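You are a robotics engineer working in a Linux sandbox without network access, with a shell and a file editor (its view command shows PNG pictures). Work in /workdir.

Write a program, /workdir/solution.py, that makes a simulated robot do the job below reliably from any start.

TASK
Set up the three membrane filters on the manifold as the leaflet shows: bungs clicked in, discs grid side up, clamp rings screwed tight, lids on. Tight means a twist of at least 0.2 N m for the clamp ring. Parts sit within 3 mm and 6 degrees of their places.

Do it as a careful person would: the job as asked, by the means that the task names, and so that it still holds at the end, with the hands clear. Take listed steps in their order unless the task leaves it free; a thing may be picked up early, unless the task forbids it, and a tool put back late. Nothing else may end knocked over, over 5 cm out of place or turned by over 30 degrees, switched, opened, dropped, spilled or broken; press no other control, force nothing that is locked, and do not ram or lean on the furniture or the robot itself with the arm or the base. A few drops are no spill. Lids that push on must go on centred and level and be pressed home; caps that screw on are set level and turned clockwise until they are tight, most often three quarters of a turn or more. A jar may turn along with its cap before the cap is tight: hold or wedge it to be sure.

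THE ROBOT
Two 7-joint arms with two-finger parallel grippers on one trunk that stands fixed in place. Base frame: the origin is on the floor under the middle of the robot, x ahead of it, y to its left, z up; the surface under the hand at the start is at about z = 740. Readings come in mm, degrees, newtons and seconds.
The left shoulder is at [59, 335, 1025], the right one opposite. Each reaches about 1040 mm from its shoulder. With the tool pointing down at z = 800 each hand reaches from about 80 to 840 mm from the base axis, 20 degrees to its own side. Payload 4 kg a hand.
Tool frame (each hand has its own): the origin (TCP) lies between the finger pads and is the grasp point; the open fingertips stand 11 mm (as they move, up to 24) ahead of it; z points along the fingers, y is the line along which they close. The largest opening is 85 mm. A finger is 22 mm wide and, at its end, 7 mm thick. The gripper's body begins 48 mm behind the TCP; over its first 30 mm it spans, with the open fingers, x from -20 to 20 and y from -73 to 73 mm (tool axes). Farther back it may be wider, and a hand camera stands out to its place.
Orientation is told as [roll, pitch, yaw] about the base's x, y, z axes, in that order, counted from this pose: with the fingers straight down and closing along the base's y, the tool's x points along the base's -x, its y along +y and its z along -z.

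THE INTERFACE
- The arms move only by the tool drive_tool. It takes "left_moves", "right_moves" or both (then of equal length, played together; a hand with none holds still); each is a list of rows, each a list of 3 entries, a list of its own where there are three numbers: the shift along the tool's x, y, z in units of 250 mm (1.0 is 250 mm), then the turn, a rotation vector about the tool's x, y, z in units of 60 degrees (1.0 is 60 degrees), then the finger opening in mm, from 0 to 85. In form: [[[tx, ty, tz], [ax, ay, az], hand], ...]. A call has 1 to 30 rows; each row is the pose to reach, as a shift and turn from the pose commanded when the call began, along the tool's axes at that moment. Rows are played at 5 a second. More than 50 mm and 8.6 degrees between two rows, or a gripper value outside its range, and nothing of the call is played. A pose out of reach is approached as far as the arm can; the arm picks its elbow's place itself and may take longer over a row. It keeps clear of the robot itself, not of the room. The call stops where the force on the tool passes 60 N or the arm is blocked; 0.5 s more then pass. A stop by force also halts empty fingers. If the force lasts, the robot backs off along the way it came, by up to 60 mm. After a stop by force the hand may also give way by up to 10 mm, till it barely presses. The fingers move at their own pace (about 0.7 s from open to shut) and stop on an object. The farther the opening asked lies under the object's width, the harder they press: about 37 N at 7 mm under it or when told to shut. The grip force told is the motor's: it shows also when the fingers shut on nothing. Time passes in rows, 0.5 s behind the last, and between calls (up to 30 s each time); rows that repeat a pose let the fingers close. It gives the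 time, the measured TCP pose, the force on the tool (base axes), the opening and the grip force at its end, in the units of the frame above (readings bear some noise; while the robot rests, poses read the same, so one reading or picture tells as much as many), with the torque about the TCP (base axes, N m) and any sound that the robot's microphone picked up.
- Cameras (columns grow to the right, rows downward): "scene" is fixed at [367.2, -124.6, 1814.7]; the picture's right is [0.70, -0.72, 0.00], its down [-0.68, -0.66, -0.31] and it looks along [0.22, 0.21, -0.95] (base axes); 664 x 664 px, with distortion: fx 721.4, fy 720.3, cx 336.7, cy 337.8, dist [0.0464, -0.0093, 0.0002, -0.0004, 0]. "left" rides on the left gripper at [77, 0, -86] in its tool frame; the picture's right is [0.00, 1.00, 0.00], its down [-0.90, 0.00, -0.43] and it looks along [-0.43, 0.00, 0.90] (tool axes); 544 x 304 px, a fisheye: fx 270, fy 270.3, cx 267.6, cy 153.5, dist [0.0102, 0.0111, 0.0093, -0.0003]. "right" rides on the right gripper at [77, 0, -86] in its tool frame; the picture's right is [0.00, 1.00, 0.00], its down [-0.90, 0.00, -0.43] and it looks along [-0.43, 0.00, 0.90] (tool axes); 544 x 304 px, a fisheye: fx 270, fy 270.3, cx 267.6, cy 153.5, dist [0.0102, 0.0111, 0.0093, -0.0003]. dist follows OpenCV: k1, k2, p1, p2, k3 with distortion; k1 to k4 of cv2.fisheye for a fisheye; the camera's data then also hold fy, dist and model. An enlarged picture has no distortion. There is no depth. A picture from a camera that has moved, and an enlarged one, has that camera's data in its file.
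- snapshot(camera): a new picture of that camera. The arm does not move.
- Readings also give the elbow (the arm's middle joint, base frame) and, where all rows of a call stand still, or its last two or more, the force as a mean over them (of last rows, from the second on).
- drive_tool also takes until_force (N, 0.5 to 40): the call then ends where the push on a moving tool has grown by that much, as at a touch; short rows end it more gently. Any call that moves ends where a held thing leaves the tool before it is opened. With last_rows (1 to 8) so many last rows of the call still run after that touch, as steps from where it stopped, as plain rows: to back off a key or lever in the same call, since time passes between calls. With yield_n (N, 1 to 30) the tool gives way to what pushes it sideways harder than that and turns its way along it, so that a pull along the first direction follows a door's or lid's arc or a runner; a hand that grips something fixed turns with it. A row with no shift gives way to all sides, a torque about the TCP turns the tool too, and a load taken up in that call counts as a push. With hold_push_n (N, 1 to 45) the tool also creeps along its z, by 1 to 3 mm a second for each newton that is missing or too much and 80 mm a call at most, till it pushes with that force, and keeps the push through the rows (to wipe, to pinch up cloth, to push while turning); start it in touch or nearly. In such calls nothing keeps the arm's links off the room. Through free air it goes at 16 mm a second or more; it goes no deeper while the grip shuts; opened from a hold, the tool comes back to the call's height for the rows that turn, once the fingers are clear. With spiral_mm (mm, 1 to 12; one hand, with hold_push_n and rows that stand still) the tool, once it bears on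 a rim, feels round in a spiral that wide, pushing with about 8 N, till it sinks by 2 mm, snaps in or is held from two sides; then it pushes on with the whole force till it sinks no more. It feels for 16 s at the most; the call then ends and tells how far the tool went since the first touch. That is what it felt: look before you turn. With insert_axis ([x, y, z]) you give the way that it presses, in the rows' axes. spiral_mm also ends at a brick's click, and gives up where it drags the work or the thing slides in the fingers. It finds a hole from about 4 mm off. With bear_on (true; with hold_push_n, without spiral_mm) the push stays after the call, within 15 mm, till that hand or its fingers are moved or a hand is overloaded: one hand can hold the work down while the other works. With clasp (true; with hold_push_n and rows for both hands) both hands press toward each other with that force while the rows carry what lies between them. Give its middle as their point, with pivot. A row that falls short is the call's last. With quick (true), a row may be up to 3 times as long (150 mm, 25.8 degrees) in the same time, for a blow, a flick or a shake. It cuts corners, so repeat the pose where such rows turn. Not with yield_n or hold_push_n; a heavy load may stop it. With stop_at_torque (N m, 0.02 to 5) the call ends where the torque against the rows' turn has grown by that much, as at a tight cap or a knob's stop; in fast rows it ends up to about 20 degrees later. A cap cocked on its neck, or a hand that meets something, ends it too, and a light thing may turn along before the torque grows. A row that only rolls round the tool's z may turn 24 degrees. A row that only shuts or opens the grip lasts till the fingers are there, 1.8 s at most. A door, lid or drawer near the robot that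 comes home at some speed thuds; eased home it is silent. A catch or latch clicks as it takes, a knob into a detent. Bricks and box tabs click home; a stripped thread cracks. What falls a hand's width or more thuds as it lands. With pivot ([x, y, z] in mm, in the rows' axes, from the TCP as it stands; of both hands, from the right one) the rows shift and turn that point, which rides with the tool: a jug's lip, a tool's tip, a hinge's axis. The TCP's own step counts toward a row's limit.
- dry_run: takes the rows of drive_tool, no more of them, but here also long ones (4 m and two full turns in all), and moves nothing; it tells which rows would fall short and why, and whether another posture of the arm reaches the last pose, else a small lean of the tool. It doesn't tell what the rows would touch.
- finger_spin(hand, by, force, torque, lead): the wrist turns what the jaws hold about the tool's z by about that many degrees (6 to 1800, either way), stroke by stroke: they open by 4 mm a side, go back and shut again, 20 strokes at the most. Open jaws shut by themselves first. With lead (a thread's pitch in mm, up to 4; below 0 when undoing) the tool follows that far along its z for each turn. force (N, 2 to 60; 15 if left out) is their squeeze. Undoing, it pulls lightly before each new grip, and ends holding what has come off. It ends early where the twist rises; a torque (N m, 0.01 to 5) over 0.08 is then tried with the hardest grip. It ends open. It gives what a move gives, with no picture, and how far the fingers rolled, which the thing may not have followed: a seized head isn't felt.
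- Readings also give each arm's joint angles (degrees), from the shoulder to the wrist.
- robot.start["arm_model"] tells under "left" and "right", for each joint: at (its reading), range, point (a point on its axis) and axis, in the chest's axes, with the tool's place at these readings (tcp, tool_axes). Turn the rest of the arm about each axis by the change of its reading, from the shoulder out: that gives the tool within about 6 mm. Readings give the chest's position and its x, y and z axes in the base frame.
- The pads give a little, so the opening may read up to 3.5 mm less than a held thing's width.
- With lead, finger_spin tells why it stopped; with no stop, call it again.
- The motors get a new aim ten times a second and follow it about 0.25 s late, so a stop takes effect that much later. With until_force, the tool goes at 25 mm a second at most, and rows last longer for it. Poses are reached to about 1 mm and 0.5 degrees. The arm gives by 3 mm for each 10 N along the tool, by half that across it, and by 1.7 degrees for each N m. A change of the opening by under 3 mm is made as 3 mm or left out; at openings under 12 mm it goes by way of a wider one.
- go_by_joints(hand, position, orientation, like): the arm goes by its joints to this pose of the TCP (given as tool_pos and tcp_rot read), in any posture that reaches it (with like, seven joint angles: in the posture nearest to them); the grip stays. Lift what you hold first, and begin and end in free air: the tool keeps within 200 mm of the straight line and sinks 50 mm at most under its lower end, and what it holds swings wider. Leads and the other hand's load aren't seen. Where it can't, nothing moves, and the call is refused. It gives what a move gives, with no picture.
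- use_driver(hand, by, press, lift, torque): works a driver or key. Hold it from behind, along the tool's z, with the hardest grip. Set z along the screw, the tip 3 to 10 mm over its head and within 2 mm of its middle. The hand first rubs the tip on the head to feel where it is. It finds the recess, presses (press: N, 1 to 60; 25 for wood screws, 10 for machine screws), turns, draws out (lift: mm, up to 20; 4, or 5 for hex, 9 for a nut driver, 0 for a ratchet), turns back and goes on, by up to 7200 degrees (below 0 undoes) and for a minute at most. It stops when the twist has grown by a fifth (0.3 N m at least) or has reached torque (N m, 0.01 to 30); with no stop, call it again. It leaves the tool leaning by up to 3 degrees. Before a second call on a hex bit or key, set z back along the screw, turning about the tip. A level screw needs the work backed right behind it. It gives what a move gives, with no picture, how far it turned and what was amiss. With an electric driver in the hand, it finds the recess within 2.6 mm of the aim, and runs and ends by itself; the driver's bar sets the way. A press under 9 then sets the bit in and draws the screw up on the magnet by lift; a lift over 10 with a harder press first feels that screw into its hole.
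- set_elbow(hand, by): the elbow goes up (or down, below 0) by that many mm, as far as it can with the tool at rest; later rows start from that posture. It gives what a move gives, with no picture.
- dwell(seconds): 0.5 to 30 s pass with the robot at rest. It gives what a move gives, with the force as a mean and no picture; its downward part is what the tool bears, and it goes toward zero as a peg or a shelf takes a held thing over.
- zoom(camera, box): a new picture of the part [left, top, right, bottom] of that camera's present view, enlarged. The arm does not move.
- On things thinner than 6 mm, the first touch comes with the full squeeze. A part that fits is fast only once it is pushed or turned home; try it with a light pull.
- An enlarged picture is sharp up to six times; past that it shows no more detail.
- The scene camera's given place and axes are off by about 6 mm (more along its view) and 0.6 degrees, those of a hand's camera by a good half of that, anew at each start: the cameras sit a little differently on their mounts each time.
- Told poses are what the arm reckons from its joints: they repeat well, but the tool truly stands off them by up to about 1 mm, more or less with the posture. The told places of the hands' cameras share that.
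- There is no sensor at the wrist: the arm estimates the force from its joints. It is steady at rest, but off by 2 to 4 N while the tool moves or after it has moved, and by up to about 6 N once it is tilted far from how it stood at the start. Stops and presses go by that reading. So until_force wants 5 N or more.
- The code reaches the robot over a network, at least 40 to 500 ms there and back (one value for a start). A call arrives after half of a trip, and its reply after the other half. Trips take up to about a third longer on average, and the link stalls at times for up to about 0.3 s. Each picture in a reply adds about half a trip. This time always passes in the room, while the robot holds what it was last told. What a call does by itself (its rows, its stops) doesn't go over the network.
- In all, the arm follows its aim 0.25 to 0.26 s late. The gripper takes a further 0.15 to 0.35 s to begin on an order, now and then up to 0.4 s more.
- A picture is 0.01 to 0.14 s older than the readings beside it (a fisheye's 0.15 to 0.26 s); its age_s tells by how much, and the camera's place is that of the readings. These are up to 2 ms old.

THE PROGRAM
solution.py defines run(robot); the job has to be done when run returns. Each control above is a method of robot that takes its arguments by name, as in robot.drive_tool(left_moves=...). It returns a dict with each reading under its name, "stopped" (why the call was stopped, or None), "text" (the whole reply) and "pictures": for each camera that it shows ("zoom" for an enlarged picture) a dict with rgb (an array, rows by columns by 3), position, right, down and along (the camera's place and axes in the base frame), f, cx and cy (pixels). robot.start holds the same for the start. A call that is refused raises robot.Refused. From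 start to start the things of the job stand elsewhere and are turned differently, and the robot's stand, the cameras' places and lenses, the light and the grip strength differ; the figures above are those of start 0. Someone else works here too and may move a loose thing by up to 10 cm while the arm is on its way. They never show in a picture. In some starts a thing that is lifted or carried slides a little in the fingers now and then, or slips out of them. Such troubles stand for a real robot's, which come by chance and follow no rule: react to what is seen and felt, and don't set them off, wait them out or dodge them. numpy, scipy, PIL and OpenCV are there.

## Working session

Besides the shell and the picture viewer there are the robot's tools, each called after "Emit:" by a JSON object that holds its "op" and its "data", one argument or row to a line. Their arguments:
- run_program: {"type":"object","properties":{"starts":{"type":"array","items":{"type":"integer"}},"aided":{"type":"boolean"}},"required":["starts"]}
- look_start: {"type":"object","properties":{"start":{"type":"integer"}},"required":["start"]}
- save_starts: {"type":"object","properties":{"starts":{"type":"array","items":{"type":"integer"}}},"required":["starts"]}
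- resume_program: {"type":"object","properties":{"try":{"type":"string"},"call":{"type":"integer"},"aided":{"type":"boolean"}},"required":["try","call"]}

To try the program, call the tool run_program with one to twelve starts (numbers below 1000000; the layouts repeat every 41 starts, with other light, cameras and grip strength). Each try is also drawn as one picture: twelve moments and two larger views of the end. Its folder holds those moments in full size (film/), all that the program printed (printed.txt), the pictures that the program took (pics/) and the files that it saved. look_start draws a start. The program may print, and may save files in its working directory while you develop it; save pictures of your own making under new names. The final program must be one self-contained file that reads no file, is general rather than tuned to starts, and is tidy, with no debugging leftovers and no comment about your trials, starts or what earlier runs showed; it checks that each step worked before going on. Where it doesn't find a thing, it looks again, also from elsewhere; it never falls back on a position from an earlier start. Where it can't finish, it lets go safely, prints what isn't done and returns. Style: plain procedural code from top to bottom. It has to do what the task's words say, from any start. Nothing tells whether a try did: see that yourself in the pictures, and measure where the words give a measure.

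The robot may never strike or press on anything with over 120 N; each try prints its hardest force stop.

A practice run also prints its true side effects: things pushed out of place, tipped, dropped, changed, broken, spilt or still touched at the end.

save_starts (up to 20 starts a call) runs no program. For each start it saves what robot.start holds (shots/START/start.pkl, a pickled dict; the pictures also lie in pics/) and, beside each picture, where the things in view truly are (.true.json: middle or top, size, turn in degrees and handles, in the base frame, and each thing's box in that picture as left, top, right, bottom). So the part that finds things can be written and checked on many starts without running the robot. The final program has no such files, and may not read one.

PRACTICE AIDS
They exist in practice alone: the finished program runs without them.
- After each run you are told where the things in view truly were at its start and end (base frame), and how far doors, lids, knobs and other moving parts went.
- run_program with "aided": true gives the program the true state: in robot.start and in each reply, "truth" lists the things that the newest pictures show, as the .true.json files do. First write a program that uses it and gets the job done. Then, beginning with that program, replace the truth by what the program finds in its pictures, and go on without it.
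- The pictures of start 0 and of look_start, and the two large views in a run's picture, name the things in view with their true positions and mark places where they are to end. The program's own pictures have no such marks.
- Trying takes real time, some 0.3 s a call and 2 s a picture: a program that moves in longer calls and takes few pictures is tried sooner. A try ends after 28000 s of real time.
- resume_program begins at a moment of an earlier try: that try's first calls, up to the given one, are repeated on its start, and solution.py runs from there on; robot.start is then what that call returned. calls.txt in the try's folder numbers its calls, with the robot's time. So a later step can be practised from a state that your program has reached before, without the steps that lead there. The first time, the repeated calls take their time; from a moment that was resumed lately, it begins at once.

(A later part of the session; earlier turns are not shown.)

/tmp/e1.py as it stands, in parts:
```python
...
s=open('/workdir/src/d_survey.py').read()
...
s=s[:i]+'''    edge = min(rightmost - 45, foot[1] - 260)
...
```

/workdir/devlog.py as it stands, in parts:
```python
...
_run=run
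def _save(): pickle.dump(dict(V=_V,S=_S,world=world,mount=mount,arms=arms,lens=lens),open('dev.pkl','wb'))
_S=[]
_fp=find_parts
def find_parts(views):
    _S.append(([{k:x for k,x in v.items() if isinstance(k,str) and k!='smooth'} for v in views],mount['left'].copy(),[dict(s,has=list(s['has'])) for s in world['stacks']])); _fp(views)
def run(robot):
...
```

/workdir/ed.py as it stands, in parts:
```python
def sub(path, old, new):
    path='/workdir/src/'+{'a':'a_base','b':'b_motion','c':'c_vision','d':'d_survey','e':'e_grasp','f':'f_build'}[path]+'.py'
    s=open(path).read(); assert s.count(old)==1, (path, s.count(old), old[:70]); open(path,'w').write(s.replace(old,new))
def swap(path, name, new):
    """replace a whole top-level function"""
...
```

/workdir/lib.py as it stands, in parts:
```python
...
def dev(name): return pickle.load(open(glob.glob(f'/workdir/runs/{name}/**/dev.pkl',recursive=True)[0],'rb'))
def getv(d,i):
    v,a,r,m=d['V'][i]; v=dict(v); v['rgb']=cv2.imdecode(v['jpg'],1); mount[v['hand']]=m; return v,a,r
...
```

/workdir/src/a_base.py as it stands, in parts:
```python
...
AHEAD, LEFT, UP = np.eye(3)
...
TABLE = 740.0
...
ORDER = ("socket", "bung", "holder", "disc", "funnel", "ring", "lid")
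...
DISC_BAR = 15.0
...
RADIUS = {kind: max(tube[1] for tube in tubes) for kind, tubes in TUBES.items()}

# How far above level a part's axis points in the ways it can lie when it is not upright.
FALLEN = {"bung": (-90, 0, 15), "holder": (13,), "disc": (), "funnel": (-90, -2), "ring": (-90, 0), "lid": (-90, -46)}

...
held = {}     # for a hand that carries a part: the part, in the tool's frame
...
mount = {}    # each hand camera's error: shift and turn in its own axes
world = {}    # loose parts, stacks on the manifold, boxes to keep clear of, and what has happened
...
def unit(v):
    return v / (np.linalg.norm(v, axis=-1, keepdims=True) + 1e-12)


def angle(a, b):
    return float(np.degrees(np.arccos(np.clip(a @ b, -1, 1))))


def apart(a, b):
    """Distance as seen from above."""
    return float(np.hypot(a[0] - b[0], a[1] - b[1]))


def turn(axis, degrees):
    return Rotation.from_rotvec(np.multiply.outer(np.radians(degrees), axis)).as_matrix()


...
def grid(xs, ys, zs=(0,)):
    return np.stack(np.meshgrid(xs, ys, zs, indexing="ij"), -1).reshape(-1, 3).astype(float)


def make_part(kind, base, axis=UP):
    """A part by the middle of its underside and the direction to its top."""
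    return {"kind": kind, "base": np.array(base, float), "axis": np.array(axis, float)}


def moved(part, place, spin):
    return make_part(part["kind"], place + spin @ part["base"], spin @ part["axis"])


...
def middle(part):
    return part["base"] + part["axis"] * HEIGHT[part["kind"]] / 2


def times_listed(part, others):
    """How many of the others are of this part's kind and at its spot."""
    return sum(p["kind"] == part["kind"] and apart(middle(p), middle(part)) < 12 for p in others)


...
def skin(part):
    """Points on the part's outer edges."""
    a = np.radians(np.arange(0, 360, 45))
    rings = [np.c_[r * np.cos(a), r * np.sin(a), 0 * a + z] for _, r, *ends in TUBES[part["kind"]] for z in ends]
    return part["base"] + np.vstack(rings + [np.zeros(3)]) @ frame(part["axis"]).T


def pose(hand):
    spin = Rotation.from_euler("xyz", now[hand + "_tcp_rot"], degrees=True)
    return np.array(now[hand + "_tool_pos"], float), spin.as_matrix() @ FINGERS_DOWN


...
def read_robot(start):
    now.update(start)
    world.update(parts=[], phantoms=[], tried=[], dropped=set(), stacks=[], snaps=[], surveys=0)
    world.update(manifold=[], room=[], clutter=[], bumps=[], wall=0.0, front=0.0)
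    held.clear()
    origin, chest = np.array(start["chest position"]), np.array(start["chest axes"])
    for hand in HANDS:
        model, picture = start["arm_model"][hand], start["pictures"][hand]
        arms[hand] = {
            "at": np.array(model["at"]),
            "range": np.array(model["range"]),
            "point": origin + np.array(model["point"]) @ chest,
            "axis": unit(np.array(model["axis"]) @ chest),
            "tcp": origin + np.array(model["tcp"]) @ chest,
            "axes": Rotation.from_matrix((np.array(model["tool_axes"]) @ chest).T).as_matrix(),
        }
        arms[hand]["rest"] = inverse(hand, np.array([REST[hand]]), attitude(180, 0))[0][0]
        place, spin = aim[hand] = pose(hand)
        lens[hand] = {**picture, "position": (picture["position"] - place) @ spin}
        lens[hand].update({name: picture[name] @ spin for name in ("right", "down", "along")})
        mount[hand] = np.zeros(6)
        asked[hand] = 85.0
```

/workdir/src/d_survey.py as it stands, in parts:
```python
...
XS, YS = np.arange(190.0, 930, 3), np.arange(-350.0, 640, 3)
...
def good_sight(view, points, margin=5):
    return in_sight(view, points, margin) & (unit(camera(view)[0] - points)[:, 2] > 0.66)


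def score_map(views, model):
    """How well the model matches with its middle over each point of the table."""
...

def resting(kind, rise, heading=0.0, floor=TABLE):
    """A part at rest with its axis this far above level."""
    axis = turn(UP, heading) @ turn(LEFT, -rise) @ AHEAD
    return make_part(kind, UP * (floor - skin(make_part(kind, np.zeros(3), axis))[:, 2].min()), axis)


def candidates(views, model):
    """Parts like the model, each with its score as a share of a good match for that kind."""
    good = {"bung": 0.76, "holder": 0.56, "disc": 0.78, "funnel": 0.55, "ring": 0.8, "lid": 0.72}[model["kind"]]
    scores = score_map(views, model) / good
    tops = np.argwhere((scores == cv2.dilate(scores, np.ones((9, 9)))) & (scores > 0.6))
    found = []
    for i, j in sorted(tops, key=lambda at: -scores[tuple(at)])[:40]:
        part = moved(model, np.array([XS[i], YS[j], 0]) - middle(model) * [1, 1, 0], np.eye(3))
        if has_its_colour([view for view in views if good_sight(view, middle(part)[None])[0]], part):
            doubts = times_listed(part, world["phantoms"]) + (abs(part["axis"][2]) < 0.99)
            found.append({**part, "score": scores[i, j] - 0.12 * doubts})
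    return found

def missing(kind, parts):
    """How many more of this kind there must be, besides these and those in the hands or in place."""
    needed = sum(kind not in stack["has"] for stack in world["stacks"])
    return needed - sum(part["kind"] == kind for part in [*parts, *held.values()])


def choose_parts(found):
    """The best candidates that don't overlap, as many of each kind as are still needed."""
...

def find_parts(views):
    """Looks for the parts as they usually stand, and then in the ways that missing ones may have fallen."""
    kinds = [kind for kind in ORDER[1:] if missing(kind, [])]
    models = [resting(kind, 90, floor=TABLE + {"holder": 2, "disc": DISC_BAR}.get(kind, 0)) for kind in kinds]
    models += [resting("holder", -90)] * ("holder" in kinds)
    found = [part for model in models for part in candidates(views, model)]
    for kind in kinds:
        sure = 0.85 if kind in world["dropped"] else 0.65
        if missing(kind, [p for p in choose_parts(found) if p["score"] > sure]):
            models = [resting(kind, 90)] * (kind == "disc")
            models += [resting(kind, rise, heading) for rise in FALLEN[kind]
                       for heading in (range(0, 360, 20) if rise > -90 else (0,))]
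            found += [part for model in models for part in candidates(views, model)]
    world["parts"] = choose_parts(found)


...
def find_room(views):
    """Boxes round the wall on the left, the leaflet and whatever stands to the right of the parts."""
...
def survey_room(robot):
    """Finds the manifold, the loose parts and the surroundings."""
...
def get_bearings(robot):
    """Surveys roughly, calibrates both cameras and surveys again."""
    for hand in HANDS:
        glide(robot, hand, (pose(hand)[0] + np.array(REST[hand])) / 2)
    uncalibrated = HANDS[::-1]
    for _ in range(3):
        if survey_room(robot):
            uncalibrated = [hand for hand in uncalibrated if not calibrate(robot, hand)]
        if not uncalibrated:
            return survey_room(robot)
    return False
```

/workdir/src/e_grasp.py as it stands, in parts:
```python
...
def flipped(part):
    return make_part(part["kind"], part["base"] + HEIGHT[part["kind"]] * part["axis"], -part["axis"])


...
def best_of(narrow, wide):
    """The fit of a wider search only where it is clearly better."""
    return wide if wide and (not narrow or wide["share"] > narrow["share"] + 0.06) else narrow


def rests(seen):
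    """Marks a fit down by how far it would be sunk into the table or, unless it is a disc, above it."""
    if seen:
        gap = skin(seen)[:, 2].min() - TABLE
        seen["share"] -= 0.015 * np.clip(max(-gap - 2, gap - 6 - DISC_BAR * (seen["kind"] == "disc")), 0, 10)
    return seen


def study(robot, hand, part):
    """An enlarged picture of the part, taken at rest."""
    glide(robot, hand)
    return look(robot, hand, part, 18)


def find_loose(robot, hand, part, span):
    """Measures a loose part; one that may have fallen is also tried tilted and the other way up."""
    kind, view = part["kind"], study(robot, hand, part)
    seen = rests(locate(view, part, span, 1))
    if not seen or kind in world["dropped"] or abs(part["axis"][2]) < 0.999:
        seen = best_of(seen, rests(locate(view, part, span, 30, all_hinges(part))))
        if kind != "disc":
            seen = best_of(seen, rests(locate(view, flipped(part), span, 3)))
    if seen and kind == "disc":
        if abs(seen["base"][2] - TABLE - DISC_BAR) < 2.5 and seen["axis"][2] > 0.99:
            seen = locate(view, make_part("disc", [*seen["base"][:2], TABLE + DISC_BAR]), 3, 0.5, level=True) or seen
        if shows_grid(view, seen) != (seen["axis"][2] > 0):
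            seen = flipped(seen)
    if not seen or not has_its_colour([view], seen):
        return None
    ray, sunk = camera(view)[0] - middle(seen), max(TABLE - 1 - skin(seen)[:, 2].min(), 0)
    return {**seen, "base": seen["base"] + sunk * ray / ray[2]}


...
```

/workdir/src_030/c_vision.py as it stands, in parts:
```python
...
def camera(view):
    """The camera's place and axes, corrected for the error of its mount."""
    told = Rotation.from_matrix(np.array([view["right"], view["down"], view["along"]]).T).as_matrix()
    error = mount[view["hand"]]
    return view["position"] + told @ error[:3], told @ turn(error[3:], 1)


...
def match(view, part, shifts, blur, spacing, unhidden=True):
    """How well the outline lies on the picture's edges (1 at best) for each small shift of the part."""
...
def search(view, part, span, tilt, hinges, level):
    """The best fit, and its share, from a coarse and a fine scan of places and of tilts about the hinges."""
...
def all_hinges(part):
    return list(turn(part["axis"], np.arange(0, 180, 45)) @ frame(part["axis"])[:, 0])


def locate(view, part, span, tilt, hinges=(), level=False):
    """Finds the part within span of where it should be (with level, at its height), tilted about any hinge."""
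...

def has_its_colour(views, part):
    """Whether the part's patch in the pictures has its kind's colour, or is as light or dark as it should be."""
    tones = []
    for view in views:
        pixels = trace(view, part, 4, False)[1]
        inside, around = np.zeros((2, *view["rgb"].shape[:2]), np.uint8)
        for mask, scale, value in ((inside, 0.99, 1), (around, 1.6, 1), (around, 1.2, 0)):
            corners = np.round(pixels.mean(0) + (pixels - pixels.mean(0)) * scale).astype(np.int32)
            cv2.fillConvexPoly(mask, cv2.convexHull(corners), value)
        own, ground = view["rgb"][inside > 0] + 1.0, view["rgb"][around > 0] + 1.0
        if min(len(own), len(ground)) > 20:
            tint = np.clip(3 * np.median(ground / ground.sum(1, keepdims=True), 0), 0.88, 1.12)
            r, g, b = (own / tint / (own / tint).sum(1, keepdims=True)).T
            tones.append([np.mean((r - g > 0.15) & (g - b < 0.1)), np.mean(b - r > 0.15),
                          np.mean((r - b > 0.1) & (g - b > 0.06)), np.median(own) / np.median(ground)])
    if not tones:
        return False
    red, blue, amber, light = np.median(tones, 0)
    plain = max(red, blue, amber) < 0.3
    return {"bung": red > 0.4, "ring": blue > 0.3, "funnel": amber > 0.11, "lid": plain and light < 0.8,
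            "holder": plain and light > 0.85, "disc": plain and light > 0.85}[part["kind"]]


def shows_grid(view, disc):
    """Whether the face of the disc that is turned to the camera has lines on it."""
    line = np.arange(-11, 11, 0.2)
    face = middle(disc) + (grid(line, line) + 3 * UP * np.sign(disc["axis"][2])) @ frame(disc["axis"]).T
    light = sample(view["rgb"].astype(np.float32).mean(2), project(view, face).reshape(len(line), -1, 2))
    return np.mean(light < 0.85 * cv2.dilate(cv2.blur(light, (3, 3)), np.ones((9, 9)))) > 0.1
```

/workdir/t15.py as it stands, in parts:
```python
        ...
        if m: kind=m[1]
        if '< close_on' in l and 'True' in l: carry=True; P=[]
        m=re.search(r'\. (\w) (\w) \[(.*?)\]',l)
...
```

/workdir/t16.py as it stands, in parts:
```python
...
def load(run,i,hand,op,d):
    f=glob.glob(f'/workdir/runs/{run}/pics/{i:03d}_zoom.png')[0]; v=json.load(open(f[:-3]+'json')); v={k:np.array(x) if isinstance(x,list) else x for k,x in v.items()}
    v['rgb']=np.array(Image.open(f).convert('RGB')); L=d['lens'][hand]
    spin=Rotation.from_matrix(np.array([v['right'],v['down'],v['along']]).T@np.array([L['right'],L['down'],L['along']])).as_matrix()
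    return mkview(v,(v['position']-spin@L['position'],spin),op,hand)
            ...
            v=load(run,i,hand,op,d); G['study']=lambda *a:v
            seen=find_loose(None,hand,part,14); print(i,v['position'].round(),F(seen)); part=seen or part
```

```bash
cd /workdir; du -sh runs; ls runs | cut -c1-3 | uniq -c | tr '\n' ' '; python3 - <<'E'
import glob,re,os
for f in sorted(glob.glob('runs/*/log.txt')):
    t=open(f).read()
    n=t.count('< find_parts')
    if n>2 and os.path.exists(f.replace('log.txt','dev.pkl')): print(f.split('/')[1],n,os.path.getsize(f.replace('log.txt','dev.pkl'))//1000000,end=' | ')
E
cat lg.sh ov.sh mk.sh; cat dat.py
```

```text
9.3G	runs
      1 003       1 004       1 005       1 006       1 007       1 008       1 009       1 010       1 011       1 012       1 013       1 014       1 015      12 017       4 018       1 019       1 020      12 021       1 022      12 023       1 024       1 025      12 026       1 027       8 028      12 029      12 030      12 031       2 032       1 033       1 034       1 035       1 036       8 037 018_start0 20 98 | 018_start10 13 69 | 018_start4 20 97 | 018_start7 23 121 | 021_start10 4 26 | 021_start14 18 86 | 021_start19 5 32 | 021_start23 27 131 | 021_start26 9 48 | 021_start31 12 62 | 021_start33 27 133 | 021_start37 11 55 | 021_start5 10 53 | 023_start11 3 20 | 023_start12 3 19 | 023_start13 15 75 | 023_start18 4 24 | 023_start26 22 107 | 023_start4 7 38 | 023_start6 21 104 | 023_start8 6 36 | 023_start9 15 75 | 026_start13 3 21 | 026_start16 3 20 | 026_start26 3 21 | 028_start21 3 16 | 028_start23 3 16 | 029_start143 6 36 | 029_start144 3 20 | 029_start146 10 53 | 029_start147 4 25 | 029_start152 4 24 | 029_start153 3 19 | 029_start154 3 21 | 030_start156 3 20 | 030_start157 3 20 | 030_start165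 3 20 | 030_start175 3 21 | 032_start1230 3 19 | 032_start2481 5 29 | 037_start205 4 25 | 037_start209 7 40 | 037_start210 6 34 | 037_start219 4 26 | 037_start226 23 110 | 037_start228 24 116 | 037_start231 25 121 | 037_start238 23 115 | #!/bin/sh
# lg.sh try from to [grep -v pattern]
f=$(find /workdir/runs/$1 -name log.txt | head -1)
awk -v a=$2 -v b=$3 '$1+0>=a && $1+0<=b && $1 ~ /^[0-9]+$/' $f | grep -vE "${4:-zzzz}" | sed -E 's/^ *([0-9]+) +[0-9.]+ +/\1 /; s/\{\} //; s/stopped in row/row/; s/: the force on the tool changed by as much as was asked/ touch/; s/ q3 [-0-9.]+//; s/, /,/g; s/  +/ /g; s/ sc[0-9.]+//g' | cut -c1-${W:-190}
#!/bin/sh
# overview of a try
f=$(find /workdir/runs/$1 -name log.txt | head -1)
grep -E 'add_part|< deliver|sits_right =|click_in =|screw_ring =|turn_ring =|hand_over =|put_back =|> survey|pick_up =|REFUSED|heard|Error' $f | awk '{ $2=""; print }' | sed -E 's/ +/ /g; s/stack\[[^]]*\]//; s/\. . .*(heard.*)/\1/; s/[<>] //; s/ = /=/' | cut -c1-60 | tr '\n' ';' | sed -E 's/;([0-9]+ add_part [a-z]+)/\n\1/g'; echo
#!/bin/sh
cat /workdir/src/[a-z]_*.py > /workdir/solution.py
[ "$1" = final ] || cat /workdir/devlog.py $1 >> /workdir/solution.py
python -m py_compile /workdir/solution.py && wc -l /workdir/solution.py
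import pickle, glob, numpy as np, cv2
SS=[0,4,5,7,10,14,19,23,26,31,33,37]
def D(s): return pickle.load(open(glob.glob(f'/workdir/runs/01[78]_start{s}/**/data.pkl',recursive=True)[0],'rb'))
def save(n,im): cv2.imwrite(n,np.ascontiguousarray(im[:,:,::-1]))
def tile(ims,c):
    h=max(i.shape[0] for i in ims); w=max(i.shape[1] for i in ims); r=(len(ims)+c-1)//c; W=np.zeros((h*r,w*c,3),np.uint8)
    for k,i in enumerate(ims): W[k//c*h:k//c*h+i.shape[0],k%c*w:k%c*w+i.shape[1]]=i
    return W
```

```bash
cd /workdir; cat > bench0.py <<'E'
from lib import *
import re,os
def parse(s):
    m=re.search(r'(\w+)@\[([^\]]*)\]\^\[([^\]]*)\](v?)',s)
    a=np.sin(np.radians([float(x) for x in m[3].split()])); z=np.sqrt(max(1-a@a,0))*(-1 if m[4] else 1)
    return make_part(m[1],[float(x) for x in m[2].split()],unit(np.r_[a,z]))
cases=[]
for f in sorted(glob.glob('runs/0[23]*/log.txt')):
    name=f.split('/')[1]; L=open(f).read().split('\n')
    if sum('< find_parts' in l for l in L)<3 or not os.path.exists(f.replace('log.txt','dev.pkl')): continue
    k=-1; since={}; found=[]; vs=[]
    for l in L:
        if '< find_parts' in l: k+=1
        if '> reach_for' in l: vs=[]
        m=re.search(r'< locate .*#(\d+)',l)
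        if m: vs.append(int(m[1]))
        if '< close_on' in l and l.rstrip().endswith('True') and k>=2 and vs:
            p=parse(l)
            usual=p['axis'][2]>0.995 and (p['kind']!='disc' or abs(p['base'][2]-755)<3)
            if not usual and middle(p)[2]<800: found.append((k,p,list(vs)))
            vs=[]
    extra={'037_start228':(range(4,8),make_part('disc',(635,308,743.5)),[]),'037_start231':(range(2,5),make_part('bung',(488,304,744)),[52,55,63,66])}
    if not found and name not in extra: continue
    d=dev(name)
    if len(d['S'][0])!=3: print(name,'old format'); continue
    if name=='037_start238':
        k,p,v=found[0]; found=[(j,p,[38,41] if j==2 else v if j==k else []) for j in range(2,k+1)]+found[1:]
    if name in extra: ks,p,v=extra[name]; found+=[(j,p,v if j==ks[0] else []) for j in ks]
    for k,p,v in found:
        pics={}
        for i in v:
            view,a,r,m=d['V'][i]; pics.setdefault(view['id'],(view,a[0],m))
        cases.append(dict(name=name,k=k,truth=p,S=d['S'][k],ref=d['S'][1],pics=list(pics.values()),room=d['world']['room'],front=d['world'].get('front')))
        print(name,k,p['kind'],middle(p).round(),'rise %.0f'%np.degrees(np.arcsin(p['axis'][2])),len(pics))
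pickle.dump(cases,open('bench.pkl','wb')); print(len(cases))
E
python3 bench0.py 2>&1 | tail -90
```

```text
Traceback (most recent call last):
  File "/workdir/bench0.py", line 33, in <module>
    cases.append(dict(name=name,k=k,truth=p,S=d['S'][k],ref=d['S'][1],pics=list(pics.values()),room=d['world']['room'],front=d['world'].get('front')))
                                                                                                    ~~~~~~~~~~^^^^^^^^
KeyError: 'room'
```

```bash
cd /workdir; sed -i "s/room=d\['world'\]\['room'\]/room=d['world'].get('room')/" bench0.py; python3 bench0.py 2>&1 | tail -90 | tr '\n' '|'
```

```text
021_start14 2 holder [489. 457. 769.] rise -89 2|021_start14 4 disc [447. 250. 741.] rise 90 2|021_start19 2 holder [710. 358. 769.] rise -89 2|021_start19 2 holder [380. 455. 768.] rise -89 2|021_start19 4 disc [360. 291. 745.] rise 85 2|021_start26 3 disc [368. 284. 749.] rise -90 3|021_start5 5 holder [752. 365. 769.] rise -90 2|023_start12 2 ring [294.  17. 751.] rise -90 3|023_start18 2 holder [398. 462. 769.] rise -89 2|023_start26 11 holder [560. 141. 769.] rise -89 2|023_start4 3 disc [362. 319. 752.] rise 56 4|023_start4 4 disc [361. 318. 752.] rise 56 3|023_start4 5 disc [282. 159. 743.] rise 89 2|023_start4 6 funnel [ 595. -160.  764.] rise -2 2|023_start8 4 bung [392. 527. 756.] rise 16 2|023_start8 5 holder [429.  81. 768.] rise -89 2|029_start143 3 bung [468. 523. 757.] rise 16 2|029_start143 4 holder [615. 342. 769.] rise -89 2|029_start152 2 bung [364. 343. 753.] rise -88 2|030_start175 2 disc [518. 292. 749.] rise 67 3|032_start1230 2 bung [662. -29. 759.] rise -68 3|037_start205 3 disc [617. 322. 746.] rise 81 4|037_start209 3 funnel [ 622. -175.  764.] rise -2 2|037_start210 4 disc [493. 241. 751.] rise 64 3|037_start210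 5 funnel [ 514. -220.  764.] rise -3 2|037_start219 2 funnel [ 526. -200.  764.] rise -2 2|037_start228 4 disc [635. 308. 746.] rise 90 0|037_start228 5 disc [635. 308. 746.] rise 90 0|037_start228 6 disc [635. 308. 746.] rise 90 0|037_start228 7 disc [635. 308. 746.] rise 90 0|037_start231 10 disc [426. 269. 746.] rise -81 3|037_start231 11 disc [324. 319. 745.] rise -81 3|037_start231 2 bung [488. 304. 757.] rise 90 4|037_start231 3 bung [488. 304. 757.] rise 90 0|037_start231 4 bung [488. 304. 757.] rise 90 0|037_start238 2 holder [479. 207. 761.] rise 14 2|037_start238 3 holder [479. 207. 761.] rise 14 0|037_start238 4 holder [479. 207. 761.] rise 14 0|037_start238 5 holder [479. 207. 761.] rise 14 2|39|
```

```bash
cd /workdir; cat > bench1.py <<'E'
from lib import *
import sys,time
cases=pickle.load(open('bench.pkl','rb'))
GOOD={"bung": 0.76, "holder": 0.56, "disc": 0.78, "funnel": 0.55, "ring": 0.8, "lid": 0.72}
FALLEN['holder']=(-90,13); FALLEN['disc']=(65,)
out=[]
for n,c in enumerate(cases):
    if n%2!=int(sys.argv[1]): continue
    t=time.time(); kind=c['truth']['kind']; views,m,stacks=c['S']; mount['left']=m
    views=[dict(v) for v in views]; ref=[dict(v) for v in c['ref'][0]]
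    models=[resting(kind,90)]+[resting(kind,r,h) for r in FALLEN[kind] for h in (range(0,360,20 if kind!='disc' else 45) if r>-90 else (0,))]
    A=np.array([score_map(views,x)/GOOD[kind] for x in models],np.float16); B=np.array([score_map(ref,x)/GOOD[kind] for x in models],np.float16)
    world.update(parts=[],phantoms=[],dropped=set(),stacks=stacks); held.clear()
    kinds=[k for k in ORDER[1:] if missing(k,[])]
    ms=[resting(k,90,floor=TABLE+{"holder":2,"disc":DISC_BAR}.get(k,0)) for k in kinds]
    sure=[p for p in choose_parts([p for x in ms for p in candidates(views,x)]) if p['score']>0.8]
    pickle.dump((models,A,B,sure),open(f'/tmp/b{n}.pkl','wb')); print(n,round(time.time()-t),end=' ',flush=True)
E
export OMP_NUM_THREADS=1 OPENBLAS_NUM_THREADS=1; python3 bench1.py 0 & python3 bench1.py 1; wait
```

```text
1 28 0 74 3 71 5 27 2 70 4 27 7 54 6 70 9 69 11 25 8 73 13 57 10 27 12 26 15 72 17 70 14 108 19 26 21 28 23 25 
Still running in the background as job /tmp/bash_jobs.1000/fa270c7fc8d9 (pid 11477).
```

```bash
cat /tmp/bash_jobs.1000/fa270c7fc8d9/stdout; ls /tmp/b*.pkl | wc -l; uptime
```

```text
1 28 0 74 3 71 5 27 2 70 4 27 7 54 6 70 9 69 11 25 8 73 13 57 10 27 12 26 15 72 17 70 14 108 19 26 21 28 23 25 16 115 25 58 27 26 29 26 18 100 31 28 20 99 33 109 22 54 35 68 24 52 26 23 37 67 28 25 30 27 32 96 34 98 36 74 38
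 22:45:21 up 17:44,  0 users,  load average: 1.00, 1.29, 1.26
```

```bash
cd /workdir; sleep 45; cat > bench2.py <<'E'
from lib import *
cases=pickle.load(open('bench.pkl','rb'))
def rank(c,models,S,sure,views,n=12):
    kind=c['truth']['kind']; best=S.max(0).astype(np.float32); arg=S.argmax(0)
    tops=np.argwhere((best==cv2.dilate(best,np.ones((9,9))))&(best>0.25)); out=[]
    for i,j in sorted(tops,key=lambda at:-best[tuple(at)])[:150]:
        m=models[arg[i,j]]; p=moved(m,np.array([XS[i],YS[j],0])-middle(m)*[1,1,0],np.eye(3))
        true=apart(middle(p),middle(c['truth']))<16
        taken=[(middle(q),0.8*(RADIUS[q['kind']]+RADIUS[kind])) for q in sure+out if not(true and apart(middle(q),middle(p))<16)]+[(s['place'],28) for s in c['S'][2]]
        if not all(apart(middle(p),a)>r for a,r in taken): continue
        if not has_its_colour([v for v in views if good_sight(v,middle(p)[None])[0]],p):
            if true: return f'colour{best[i,j]:.2f}'
            continue
        p.update(score=best[i,j],true=true); out.append(p)
        if len(out)>=n or len(out)>1 and any(q['true'] for q in out): break
    k=[q['true'] for q in out]; f=[q['score'] for q in out if not q['true']]+[0]
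    return f"#{k.index(True)} {out[k.index(True)]['score']:.2f}/{f[0]:.2f} a{angle(out[k.index(True)]['axis'],c['truth']['axis']):3.0f}" if True in k else f'none/{f[0]:.2f}'
for n,c in enumerate(cases):
    models,A,B,sure=pickle.load(open(f'/tmp/b{n}.pkl','rb')); A=A.astype(np.float32); B=B.astype(np.float32)
    views,m,_=c['S']; mount['left']=m
    Bd=np.array([cv2.dilate(b,np.ones((3,3))) for b in B])
    print(n,c['name'][:12].replace('start',''),c['truth']['kind'],*[rank(c,models,S,sure,views).ljust(20) for S in (A,A-0.5*np.maximum(B,0),A-np.maximum(Bd-0.3,0))],flush=True)
E
python3 bench2.py
```

```text
0 021_14 holder #0 0.99/0.57 a  1    none/0.51            none/0.55           
1 021_14 disc #0 1.12/0.00 a  0    #0 1.06/0.39 a  0    #0 1.12/0.00 a  0   
2 021_19 holder #1 1.00/1.10 a  1    #4 0.50/0.68 a  1    none/0.70           
3 021_19 holder #0 1.10/1.00 a  1    #2 0.57/0.68 a  1    none/0.70           
4 021_19 disc #0 0.87/0.48 a 20    #0 0.84/0.31 a  5    #0 0.87/0.40 a 20   
5 021_26 disc #0 0.65/0.57 a155    #0 0.57/0.54 a155    #0 0.65/0.57 a155   
6 021_5 holder #0 1.02/0.83 a  0    #3 0.48/0.55 a  0    none/0.51           
7 023_12 ring #0 1.02/0.00 a  0    #0 0.99/0.00 a  0    #0 1.02/0.00 a  0   
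8 023_18 holder #0 1.08/0.71 a  1    #0 0.54/0.47 a  1    none/0.60           
9 023_26 holder #0 1.08/0.66 a  1    #0 1.06/0.61 a  1    #0 1.08/0.61 a  1   
10 023_4 disc #0 0.97/0.54 a 10    #0 0.97/0.50 a 10    #0 0.97/0.50 a 10   
11 023_4 disc #0 0.94/0.57 a  9    #0 0.94/0.36 a  9    #0 0.94/0.42 a  9   
12 023_4 disc #0 1.07/0.54 a  1    #0 1.03/0.40 a  1    #0 1.07/0.44 a  1   
13 023_4 funnel #0 0.80/0.50 a  2    #0 0.78/0.37 a  2    #0 0.80/0.48 a  2   
14 023_8 bung #0 0.74/0.00 a  2    #0 0.74/0.00 a  2    #0 0.74/0.00 a  2   
15 023_8 holder #0 1.07/0.68 a  1    #0 1.03/0.55 a  1    #0 1.07/0.55 a  1   
16 029_143 bung #0 0.67/0.00 a  5    #0 0.65/0.00 a  5    #0 0.67/0.00 a  5   
17 029_143 holder #0 0.88/0.70 a  1    #0 0.85/0.44 a  1    #0 0.88/0.42 a  1   
18 029_152 bung #0 0.93/0.47 a  2    #0 0.93/0.41 a  2    #0 0.93/0.47 a  2   
19 030_175 disc #0 0.87/0.55 a  2    #0 0.85/0.42 a  2    #0 0.87/0.49 a  2   
20 032_123 bung #0 0.66/0.00 a 22    #0 0.64/0.00 a 22    #0 0.66/0.00 a 22   
21 037_205 disc #0 0.93/0.51 a  9    #0 0.90/0.47 a  9    #0 0.93/0.47 a  9   
22 037_209 funnel #0 0.67/0.49 a  0    #0 0.67/0.43 a  0    #0 0.67/0.49 a  0   
23 037_210 disc #0 1.06/0.56 a  2    #0 1.06/0.35 a  2    #0 1.06/0.41 a  2   
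24 037_210 funnel #0 0.92/0.50 a  3    #0 0.82/0.43 a  3    #0 0.92/0.50 a  3   
25 037_219 funnel #0 0.78/0.52 a  3    #0 0.72/0.43 a  3    #0 0.78/0.47 a  3   
26 037_228 disc none/0.53            none/0.37            none/0.40           
27 037_228 disc #0 0.53/0.50 a 25    #0 0.53/0.47 a 25    #0 0.53/0.50 a 25   
28 037_228 disc #9 0.46/0.63 a 25    #2 0.46/0.55 a 25    #3 0.46/0.63 a 25   
29 037_228 disc #3 0.52/0.56 a 25    #0 0.52/0.42 a 25    #0 0.52/0.48 a 25   
30 037_231 disc #0 0.75/0.58 a171    #0 0.73/0.34 a171    #0 0.75/0.39 a171   
31 037_231 disc #0 0.66/0.58 a171    #0 0.66/0.45 a171    #0 0.66/0.51 a171   
32 037_231 bung #0 0.66/0.00 a  0    #0 0.66/0.00 a  0    #0 0.66/0.00 a  0   
33 037_231 bung #0 0.68/0.00 a  0    #0 0.68/0.00 a  0    #0 0.68/0.00 a  0   
34 037_231 bung #0 0.71/0.00 a 75    #0 0.67/0.00 a  0    #0 0.71/0.00 a 75   
35 037_238 holder #1 0.69/0.80 a  6    #0 0.69/0.59 a  6    #0 0.69/0.66 a  6   
36 037_238 holder #2 0.74/0.83 a  6    #0 0.74/0.47 a  6    #0 0.74/0.54 a  6   
37 037_238 holder #4 0.71/0.81 a  6    #0 0.70/0.42 a  6    #0 0.71/0.46 a  6   
38 037_238 holder #0 0.70/0.57 a  6    #0 0.69/0.50 a  6    #0 0.70/0.56 a  6   
```

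```bash
cd /workdir; cp -r src src_037; cat ed.py; python3 - <<'E'
from ed import *
sub('a','''FALLEN = {"bung": (-90, 0, 15), "holder": (13,), "disc": (), "funnel": (-90, -2), "ring": (-90, 0), "lid": (-90, -46)}''',
'''FALLEN = {"bung": (-90, 0, 15), "holder": (13,), "disc": (90, 65),
          "funnel": (-90, -2), "ring": (-90, 0), "lid": (-90, -46)}''')
sub('a','''# How far above level a part's axis points in the ways it can lie when it is not upright.''',
'''# How far above level a part's axis points in the ways it can lie after a fall.''')
sub('a','''world.update(parts=[], phantoms=[], tried=[], dropped=set(), stacks=[], snaps=[], surveys=0)''',
'''world.update(parts=[], phantoms=[], tried=[], dropped=set(), stacks=[], snaps=[], surveys=0, first_views=[])''')
swap('d','candidates','''def candidates(views, model, least, earlier=()):
    """Parts like the model, scored as shares of a good match; what earlier views showed too counts less."""
    good = {"bung": 0.76, "holder": 0.56, "disc": 0.78, "funnel": 0.55, "ring": 0.8, "lid": 0.72}[model["kind"]]
    scores = (score_map(views, model) - np.maximum(score_map(earlier, model), 0) / 2) / good
    tops = np.argwhere((scores == cv2.dilate(scores, np.ones((9, 9)))) & (scores > least))
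    found = []
    for i, j in sorted(tops, key=lambda at: -scores[tuple(at)])[:40]:
        part = over(model, (XS[i], YS[j]))
        if has_its_colour([view for view in views if good_sight(view, middle(part)[None])[0]], part):
            found.append({**part, "score": scores[i, j] - 0.2 * times_listed(part, world["phantoms"])})
    return found
''')
swap('d','find_parts','''def find_parts(views):
    """Looks for the parts as they usually stand, and then in the ways that missing ones may have fallen."""
    kinds = [kind for kind in ORDER[1:] if missing(kind, [])]
    models = [resting(kind, 90, floor=TABLE + {"holder": 2, "disc": DISC_BAR}.get(kind, 0)) for kind in kinds]
    models += [resting("holder", -90)] * ("holder" in kinds)
    found = [part for model in models for part in candidates(views, model, 0.6)]
    for kind in kinds:
        sure = 0.85 if kind in world["dropped"] else 0.65
        if missing(kind, [p for p in choose_parts(found) if p["score"] > sure]):
            for model in ways_to_rest(kind, FALLEN[kind], 20):
                found += candidates(views, model, 0.42, world["first_views"])
    world["parts"] = choose_parts(found)
''')
sub('d','''def resting(kind, rise, heading=0.0, floor=TABLE):
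    """A part at rest with its axis this far above level."""
    axis = turn(UP, heading) @ turn(LEFT, -rise) @ AHEAD
    return make_part(kind, UP * (floor - skin(make_part(kind, np.zeros(3), axis))[:, 2].min()), axis)


''','')
sub('a','''def pose(hand):''','''def resting(kind, rise, heading=0.0, floor=TABLE):
    """A part at rest with its axis this far above level."""
    axis = turn(UP, heading) @ turn(LEFT, -rise) @ AHEAD
    return make_part(kind, UP * (floor - skin(make_part(kind, np.zeros(3), axis))[:, 2].min()), axis)


def ways_to_rest(kind, rises, step):
    """Parts at rest whose axes point all round at each of these rises, about step degrees apart."""
    return [resting(kind, rise, heading) for rise in rises
            for heading in np.linspace(0, 360, int(359 * np.cos(np.radians(rise)) / step) + 1, endpoint=False)]


def over(part, spot):
    """The part shifted sideways until its middle is over the spot."""
    return moved(part, np.r_[spot[:2] - middle(part)[:2], 0], np.eye(3))


def pose(hand):''')
sub('c','''def has_its_colour(''','''def locate_fallen(view, part, span):
    """Fits of a part that lies on the table within span of this one, in the ways of lying that match best."""
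    line = np.arange(-span, span + 0.01, 2.0)
    shifts, tried = grid(line, line), []
    for way in ways_to_rest(part["kind"], range(-90, 91, 15), 15):
        way = over(way, middle(part))
        scores = match(view, way, shifts, 7.0, 4)
        tried.append((scores.max(), moved(way, shifts[scores.argmax()], np.eye(3))))
    tried.sort(key=lambda entry: -entry[0])
    return [locate(view, way, 4, 12, all_hinges(way)) for _, way in tried[:4]]


def has_its_colour(''')
E
grep -n "over\b" src/f_build.py | head; grep -n "side, over" src/b_motion.py
cat > bench3.py <<'E'
from lib import *
import time,sys
cases=pickle.load(open('bench.pkl','rb')); rng=np.random.default_rng(0)
for n,c in enumerate(cases):
    T=c['truth']; o=[]
    if n%2!=int(sys.argv[1]): continue
    for view,guess,m in c['pics'][:2]:
        v=dict(view); v['rgb']=cv2.imdecode(v['jpg'],1); mount[v['hand']]=m; t=time.time()
        g=over(resting(T['kind'],90),middle(T)+rng.uniform(-7,7,3))
        fs=[rests(f) for f in locate_fallen(v,g,14)]; f=max([f for f in fs if f],key=lambda f:f['share'],default=None)
        o.append(f"{f['share']:.2f} d{np.linalg.norm(middle(f)-middle(T)):4.1f} a{angle(f['axis'],T['axis']):3.0f} {time.time()-t:.0f}s" if f else 'None')
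    if o: print(n,c['name'],T['kind'],' | '.join(o),flush=True)
E
export OMP_NUM_THREADS=1 OPENBLAS_NUM_THREADS=1; python3 bench3.py 0 >o0 & python3 bench3.py 1 >o1; wait; sort -n o0 o1
```

```text
def sub(path, old, new):
    path='/workdir/src/'+{'a':'a_base','b':'b_motion','c':'c_vision','d':'d_survey','e':'e_grasp','f':'f_build'}[path]+'.py'
    s=open(path).read(); assert s.count(old)==1, (path, s.count(old), old[:70]); open(path,'w').write(s.replace(old,new))
def swap(path, name, new):
    """replace a whole top-level function"""
    import re
    path='/workdir/src/'+{'a':'a_base','b':'b_motion','c':'c_vision','d':'d_survey','e':'e_grasp','f':'f_build'}[path]+'.py'
    s=open(path).read(); m=re.search(r'^def %s\(.*?(?=^\S|\Z)'%name, s[:], re.S|re.M) 
    i=s.index('def %s('%name); m=re.search(r'\n\n\n(?=\S)', s[i:]); j=i+m.start()+1 if m else len(s)
    if new: s=s[:i]+new.strip('\n')+'\n'+s[j:]
    else: s=s[:i]+s[j+2:]
    open(path,'w').write(s)
35:def hover(robot, stack, opening, height):
36:    """Takes an empty hand's fingertips to this height over the stack; gives the hand and that pose, or None."""
82:    over = hover(robot, stack, 70, max(top_of(seated(kind, stack)) for kind in stack["has"] + coming) + 10)
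83:    if not over or coming and sits_right(robot, over[0], coming[0], stack):
85:    glide(robot, over[0])
87:        if kind != "ring" and measure_stack(robot, over[0], kind, stack):
164:    over = not clicked(stack) and hover(robot, stack, 0, top_of(seated("bung", stack)))
165:    if over:
166:        hand, place, spin = over
192:        hand = other(hand) if holds(hand) and hand_over(robot, hand, stack) else None
59:        side, over = np.linalg.norm(centres[..., :2] - place[:2], axis=2) - radius, centres[..., 2] - top
60:        gaps.append(np.where((side > 0) & (over > 0), np.hypot(side, over), np.maximum(side, over)))
0 021_start14 holder 0.70 d 0.5 a  0 1s | 0.67 d 0.0 a  0 1s
1 021_start14 disc 0.65 d 1.5 a  1 1s | 0.76 d 1.2 a180 1s
2 021_start19 holder 0.79 d 0.2 a  0 1s | 0.75 d 0.1 a  0 1s
3 021_start19 holder 0.80 d 0.4 a  0 1s | 0.75 d 0.2 a  0 1s
4 021_start19 disc 0.70 d 7.9 a178 1s | 0.69 d 1.1 a  6 1s
5 021_start26 disc 0.69 d 0.1 a  0 1s | 0.75 d 0.3 a  0 1s
6 021_start5 holder 0.75 d 0.4 a  0 1s | 0.76 d 0.0 a  0 1s
7 023_start12 ring 0.75 d 0.9 a  1 1s | 0.74 d 0.3 a  1 1s
8 023_start18 holder 0.78 d 0.3 a  0 1s | 0.74 d 0.0 a  0 1s
9 023_start26 holder 0.79 d 0.3 a  0 1s | 0.75 d 0.1 a  0 1s
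10 023_start4 disc 0.67 d 1.0 a  2 1s | 0.83 d 6.8 a175 1s
11 023_start4 disc 0.66 d 0.7 a  2 1s | 0.82 d 7.3 a174 1s
12 023_start4 disc 0.68 d 0.9 a  1 1s | 0.73 d 1.0 a180 1s
13 023_start4 funnel 0.68 d 0.2 a  0 1s | 0.68 d 0.1 a  0 2s
14 023_start8 bung 0.66 d 0.4 a  0 1s | 0.65 d 0.0 a  0 1s
15 023_start8 holder 0.82 d 0.2 a  0 1s | 0.82 d 0.0 a  0 2s
16 029_start143 bung 0.61 d 0.5 a  0 1s | 0.66 d 0.1 a  0 1s
17 029_start143 holder 0.74 d 0.3 a  0 1s | 0.76 d 0.1 a  0 2s
18 029_start152 bung 0.66 d 0.6 a  2 1s | 0.66 d 0.4 a  2 1s
19 030_start175 disc 0.70 d 0.5 a  8 1s | 0.79 d 3.0 a160 1s
20 032_start1230 bung 0.86 d 0.2 a  0 1s | 0.87 d 0.3 a  0 1s
21 037_start205 disc 0.64 d 1.2 a168 1s | 0.67 d 2.4 a179 1s
22 037_start209 funnel 0.64 d 0.4 a  0 1s | 0.68 d 0.0 a  0 1s
23 037_start210 disc 0.72 d 0.6 a  1 1s | 0.88 d 0.9 a175 1s
24 037_start210 funnel 0.51 d21.0 a 38 1s | 0.59 d16.6 a 41 1s
25 037_start219 funnel 0.76 d 0.4 a  0 1s | 0.75 d 0.2 a  0 1s
30 037_start231 disc 0.80 d 0.9 a  0 1s | 0.59 d 3.2 a  1 1s
31 037_start231 disc 0.70 d 3.1 a  1 1s | 0.58 d 2.7 a178 1s
32 037_start231 bung 0.60 d 0.9 a 75 1s | 0.60 d 0.6 a 75 1s
35 037_start238 holder 0.68 d 1.6 a  1 2s | 0.72 d 1.1 a  0 2s
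38 037_start238 holder 0.73 d 1.0 a  0 2s | 0.73 d 1.7 a  1 2s
```

```bash
cd /workdir; python3 - <<'E'
from ed import *
sub('a','def over(part, spot):','def placed_over(part, spot):')
sub('d','part = over(model, (XS[i], YS[j]))','part = placed_over(model, (XS[i], YS[j]))')
swap('c','locate_fallen','''def locate_fallen(view, part, span):
    """Finds a part that lies on the table within span of this one, whichever way it is turned."""
    line = np.arange(-span, span + 0.01, 2.0)
    shifts, tried = grid(line, line), []
    for way in ways_to_rest(part["kind"], range(-90, 91, 15), 15):
        way = placed_over(way, middle(part))
        scores = match(view, way, shifts, 7.0, 4)
        tried.append((scores.max(), moved(way, shifts[scores.argmax()], np.eye(3))))
    tried.sort(key=lambda entry: -entry[0])
    fits = [locate(view, way, 4, 12, all_hinges(way)) for _, way in tried[:4]]
    return max((seen for seen in fits if seen and seen["share"] > 0.45), key=lambda seen: seen["share"], default=None)
''')
swap('e','find_loose','''def find_loose(robot, hand, part, span):
    """Measures a loose part; one that may have fallen is also tried in the other ways that it could lie."""
    kind, view = part["kind"], study(robot, hand, part)
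    seen = rests(locate(view, part, span, 1))
    if kind == "disc" and seen and seen["share"] > 0.5 and on_its_bar(seen):
        seen = locate(view, make_part("disc", [*seen["base"][:2], TABLE + DISC_BAR]), 3, 0.5, level=True) or seen
    elif not seen or kind in world["dropped"] or abs(part["axis"][2]) < 0.999:
        seen = best_of(seen, rests(locate(view, part, span, 30, all_hinges(part))))
        if kind != "disc" or not seen:
            seen = best_of(seen, rests(locate_fallen(view, part, span)))
    if not seen or not has_its_colour([view], seen):
        return None
    if kind == "disc" and shows_grid(view, seen) != (seen["axis"][2] > 0):
        seen = flipped(seen)
    ray, sunk = camera(view)[0] - middle(seen), max(TABLE - 1 - skin(seen)[:, 2].min(), 0)
    return {**seen, "base": seen["base"] + sunk * ray / ray[2]}
''')
sub('e','''def study(robot''','''def on_its_bar(disc):
    return abs(disc["base"][2] - TABLE - DISC_BAR) < 2.5 and disc["axis"][2] > 0.99


def study(robot''')
sub('d','''        if not uncalibrated:
            return survey_room(robot)''','''        if not uncalibrated:
            return survey_room(robot)''')
E
sed -n '/^def survey_room/,$p' src/d_survey.py; cat t16.py
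```

```text
def survey_room(robot):
    """Finds the manifold, the loose parts and the surroundings."""
    for attempt in range(3):
        views = photograph_table(robot, attempt)
        if find_manifold(views):
            find_parts(views)
            find_room(views)
            return True
    return False


def get_bearings(robot):
    """Surveys roughly, calibrates both cameras and surveys again."""
    for hand in HANDS:
        glide(robot, hand, (pose(hand)[0] + np.array(REST[hand])) / 2)
    uncalibrated = HANDS[::-1]
    for _ in range(3):
        if survey_room(robot):
            uncalibrated = [hand for hand in uncalibrated if not calibrate(robot, hand)]
        if not uncalibrated:
            return survey_room(robot)
    return False
from lib import *
import json,sys
from PIL import Image
def load(run,i,hand,op,d):
    f=glob.glob(f'/workdir/runs/{run}/pics/{i:03d}_zoom.png')[0]; v=json.load(open(f[:-3]+'json')); v={k:np.array(x) if isinstance(x,list) else x for k,x in v.items()}
    v['rgb']=np.array(Image.open(f).convert('RGB')); L=d['lens'][hand]
    spin=Rotation.from_matrix(np.array([v['right'],v['down'],v['along']]).T@np.array([L['right'],L['down'],L['along']])).as_matrix()
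    return mkview(v,(v['position']-spin@L['position'],spin),op,hand)
def F(p): return 'None' if not p else f"{middle(p).round(1)} tilt{angle(p['axis'],UP):.0f} ax{p['axis'].round(2)} sh{p['share']:.2f}"
if __name__=='__main__':
    import lib; G=lib.__dict__
    for run,dv,hand,op,ids,part in (('031_start2481','032_start2481','left',52,(436,440,443,449,452,457,460,465,468,657,660,665,668),make_part('disc',[517,251,747],-UP)),
       ('031_start1230','032_start1230','right',57,(635,641,647,652,656,697,704,709,714,722),make_part('funnel',[520,-250,766],unit(np.array([0,-1,0.03]))))):
        d=dev(dv); mount.update(d['mount']); world.update(dropped={part['kind']})
        for i in ids:
            v=load(run,i,hand,op,d); G['study']=lambda *a:v
            seen=find_loose(None,hand,part,14); print(i,v['position'].round(),F(seen)); part=seen or part
```

```bash
cd /workdir; python3 - <<'E'
from ed import *
swap('e','find_loose','''def find_loose(robot, hand, part, span):
    """Measures a loose part; one that may have fallen is also tried in the other ways that it could lie."""
    kind, view = part["kind"], study(robot, hand, part)
    seen = rests(locate(view, part, span, 1))
    fallen = kind in world["dropped"] or abs(part["axis"][2]) < 0.999
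    if not seen or seen["share"] < 0.5 or fallen and not on_its_bar(seen):
        seen = best_of(seen, rests(locate(view, part, span, 30, all_hinges(part))))
        if kind != "disc" or not seen:
            seen = best_of(seen, rests(locate_fallen(view, part, span)))
    if not seen or not has_its_colour([view], seen):
        return None
    if on_its_bar(seen):
        seen = locate(view, make_part("disc", [*seen["base"][:2], TABLE + DISC_BAR]), 3, 0.5, level=True) or seen
    if kind == "disc" and shows_grid(view, seen) != (seen["axis"][2] > 0):
        seen = flipped(seen)
    ray, sunk = camera(view)[0] - middle(seen), max(TABLE - 1 - skin(seen)[:, 2].min(), 0)
    return {**seen, "base": seen["base"] + sunk * ray / ray[2]}
''')
swap('e','on_its_bar','''def on_its_bar(part):
    return part["kind"] == "disc" and abs(part["base"][2] - TABLE - DISC_BAR) < 2.5 and part["axis"][2] > 0.99
''')
sub('d','def find_parts(views):','def find_parts(views, earlier):')
sub('d','candidates(views, model, 0.42, world["first_views"])','candidates(views, model, 0.42, earlier)')
sub('d','''            find_parts(views)
            find_room(views)
''','''            find_parts(views, [])
            find_room(views)
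            world["first_views"] = views
''')
sub('d','''    find_parts(views)
    centre''','''    find_parts(views, world["first_views"])
    centre''')
sub('a',', surveys=0, first_views=[])',', surveys=0)')
E
python3 - <<'E'
s=open('/workdir/devlog.py').read()
s=s.replace("def find_parts(views):","def find_parts(views,earlier):").replace("_fp(views)","_fp(views,earlier)").replace("world=world,mount","world={k:x for k,x in world.items() if k!='first_views'},mount")
open('/workdir/devlog.py','w').write(s)
E
cat > bench4.py <<'E'
# regression: every near picture of a loose part in normal runs, with all kinds counted as dropped
from lib import *
import lib,re,sys
G=lib.__dict__; bad=0; n=0; low=[]
for f in sorted(glob.glob(sys.argv[1]))[int(sys.argv[2])::2]:
    name=f.split('/')[-1]; d=dev(name); inside=False; ids=[]
    for l in open(f+'/log.txt'):
        if '> reach_for' in l: inside=True
        if '< reach_for' in l: inside=False
        m=re.search(r'< locate .* (14|6) 1 = .*#(\d+)',l)
        if m and inside: ids.append(int(m[2]))
    world.update(dropped=set(ORDER))
    for i in ids:
        v,a,r=getv(d,i); G['study']=lambda *x:v
        seen=find_loose(None,None,a[0],a[1]); n+=1
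        if r and r['share']<0.5: low.append((r['kind'],round(r['share'],2)))
        if (seen is None)!=(r is None) or r and (np.linalg.norm(middle(seen)-middle(r))>2.5 or angle(seen['axis'],r['axis'])>5):
            F=lambda p:'None' if not p else f"{middle(p).round(1)} t{angle(p['axis'],UP):.0f} sh{p.get('share',0):.2f}"
            print(name,i,a[0]['kind'],F(r),'->',F(seen),flush=True)
print(n,low)
E
export OMP_NUM_THREADS=1 OPENBLAS_NUM_THREADS=1; (timeout 570 python3 bench4.py 'runs/030_start1[56]*' 0 >o0 2>&1 & timeout 570 python3 bench4.py 'runs/030_start1[56]*' 1 >o1 2>&1; wait); cat o0 o1
```

```text
030_start157 50 disc [393.9 283.5 758.1] t0 sh0.67 -> [394.8 283.6 760.9] t1 sh0.61
185 []
030_start156 81 disc [596.9 283.4 755.4] t12 sh0.54 -> [597.6 283.3 758. ] t0 sh0.64
184 []
```

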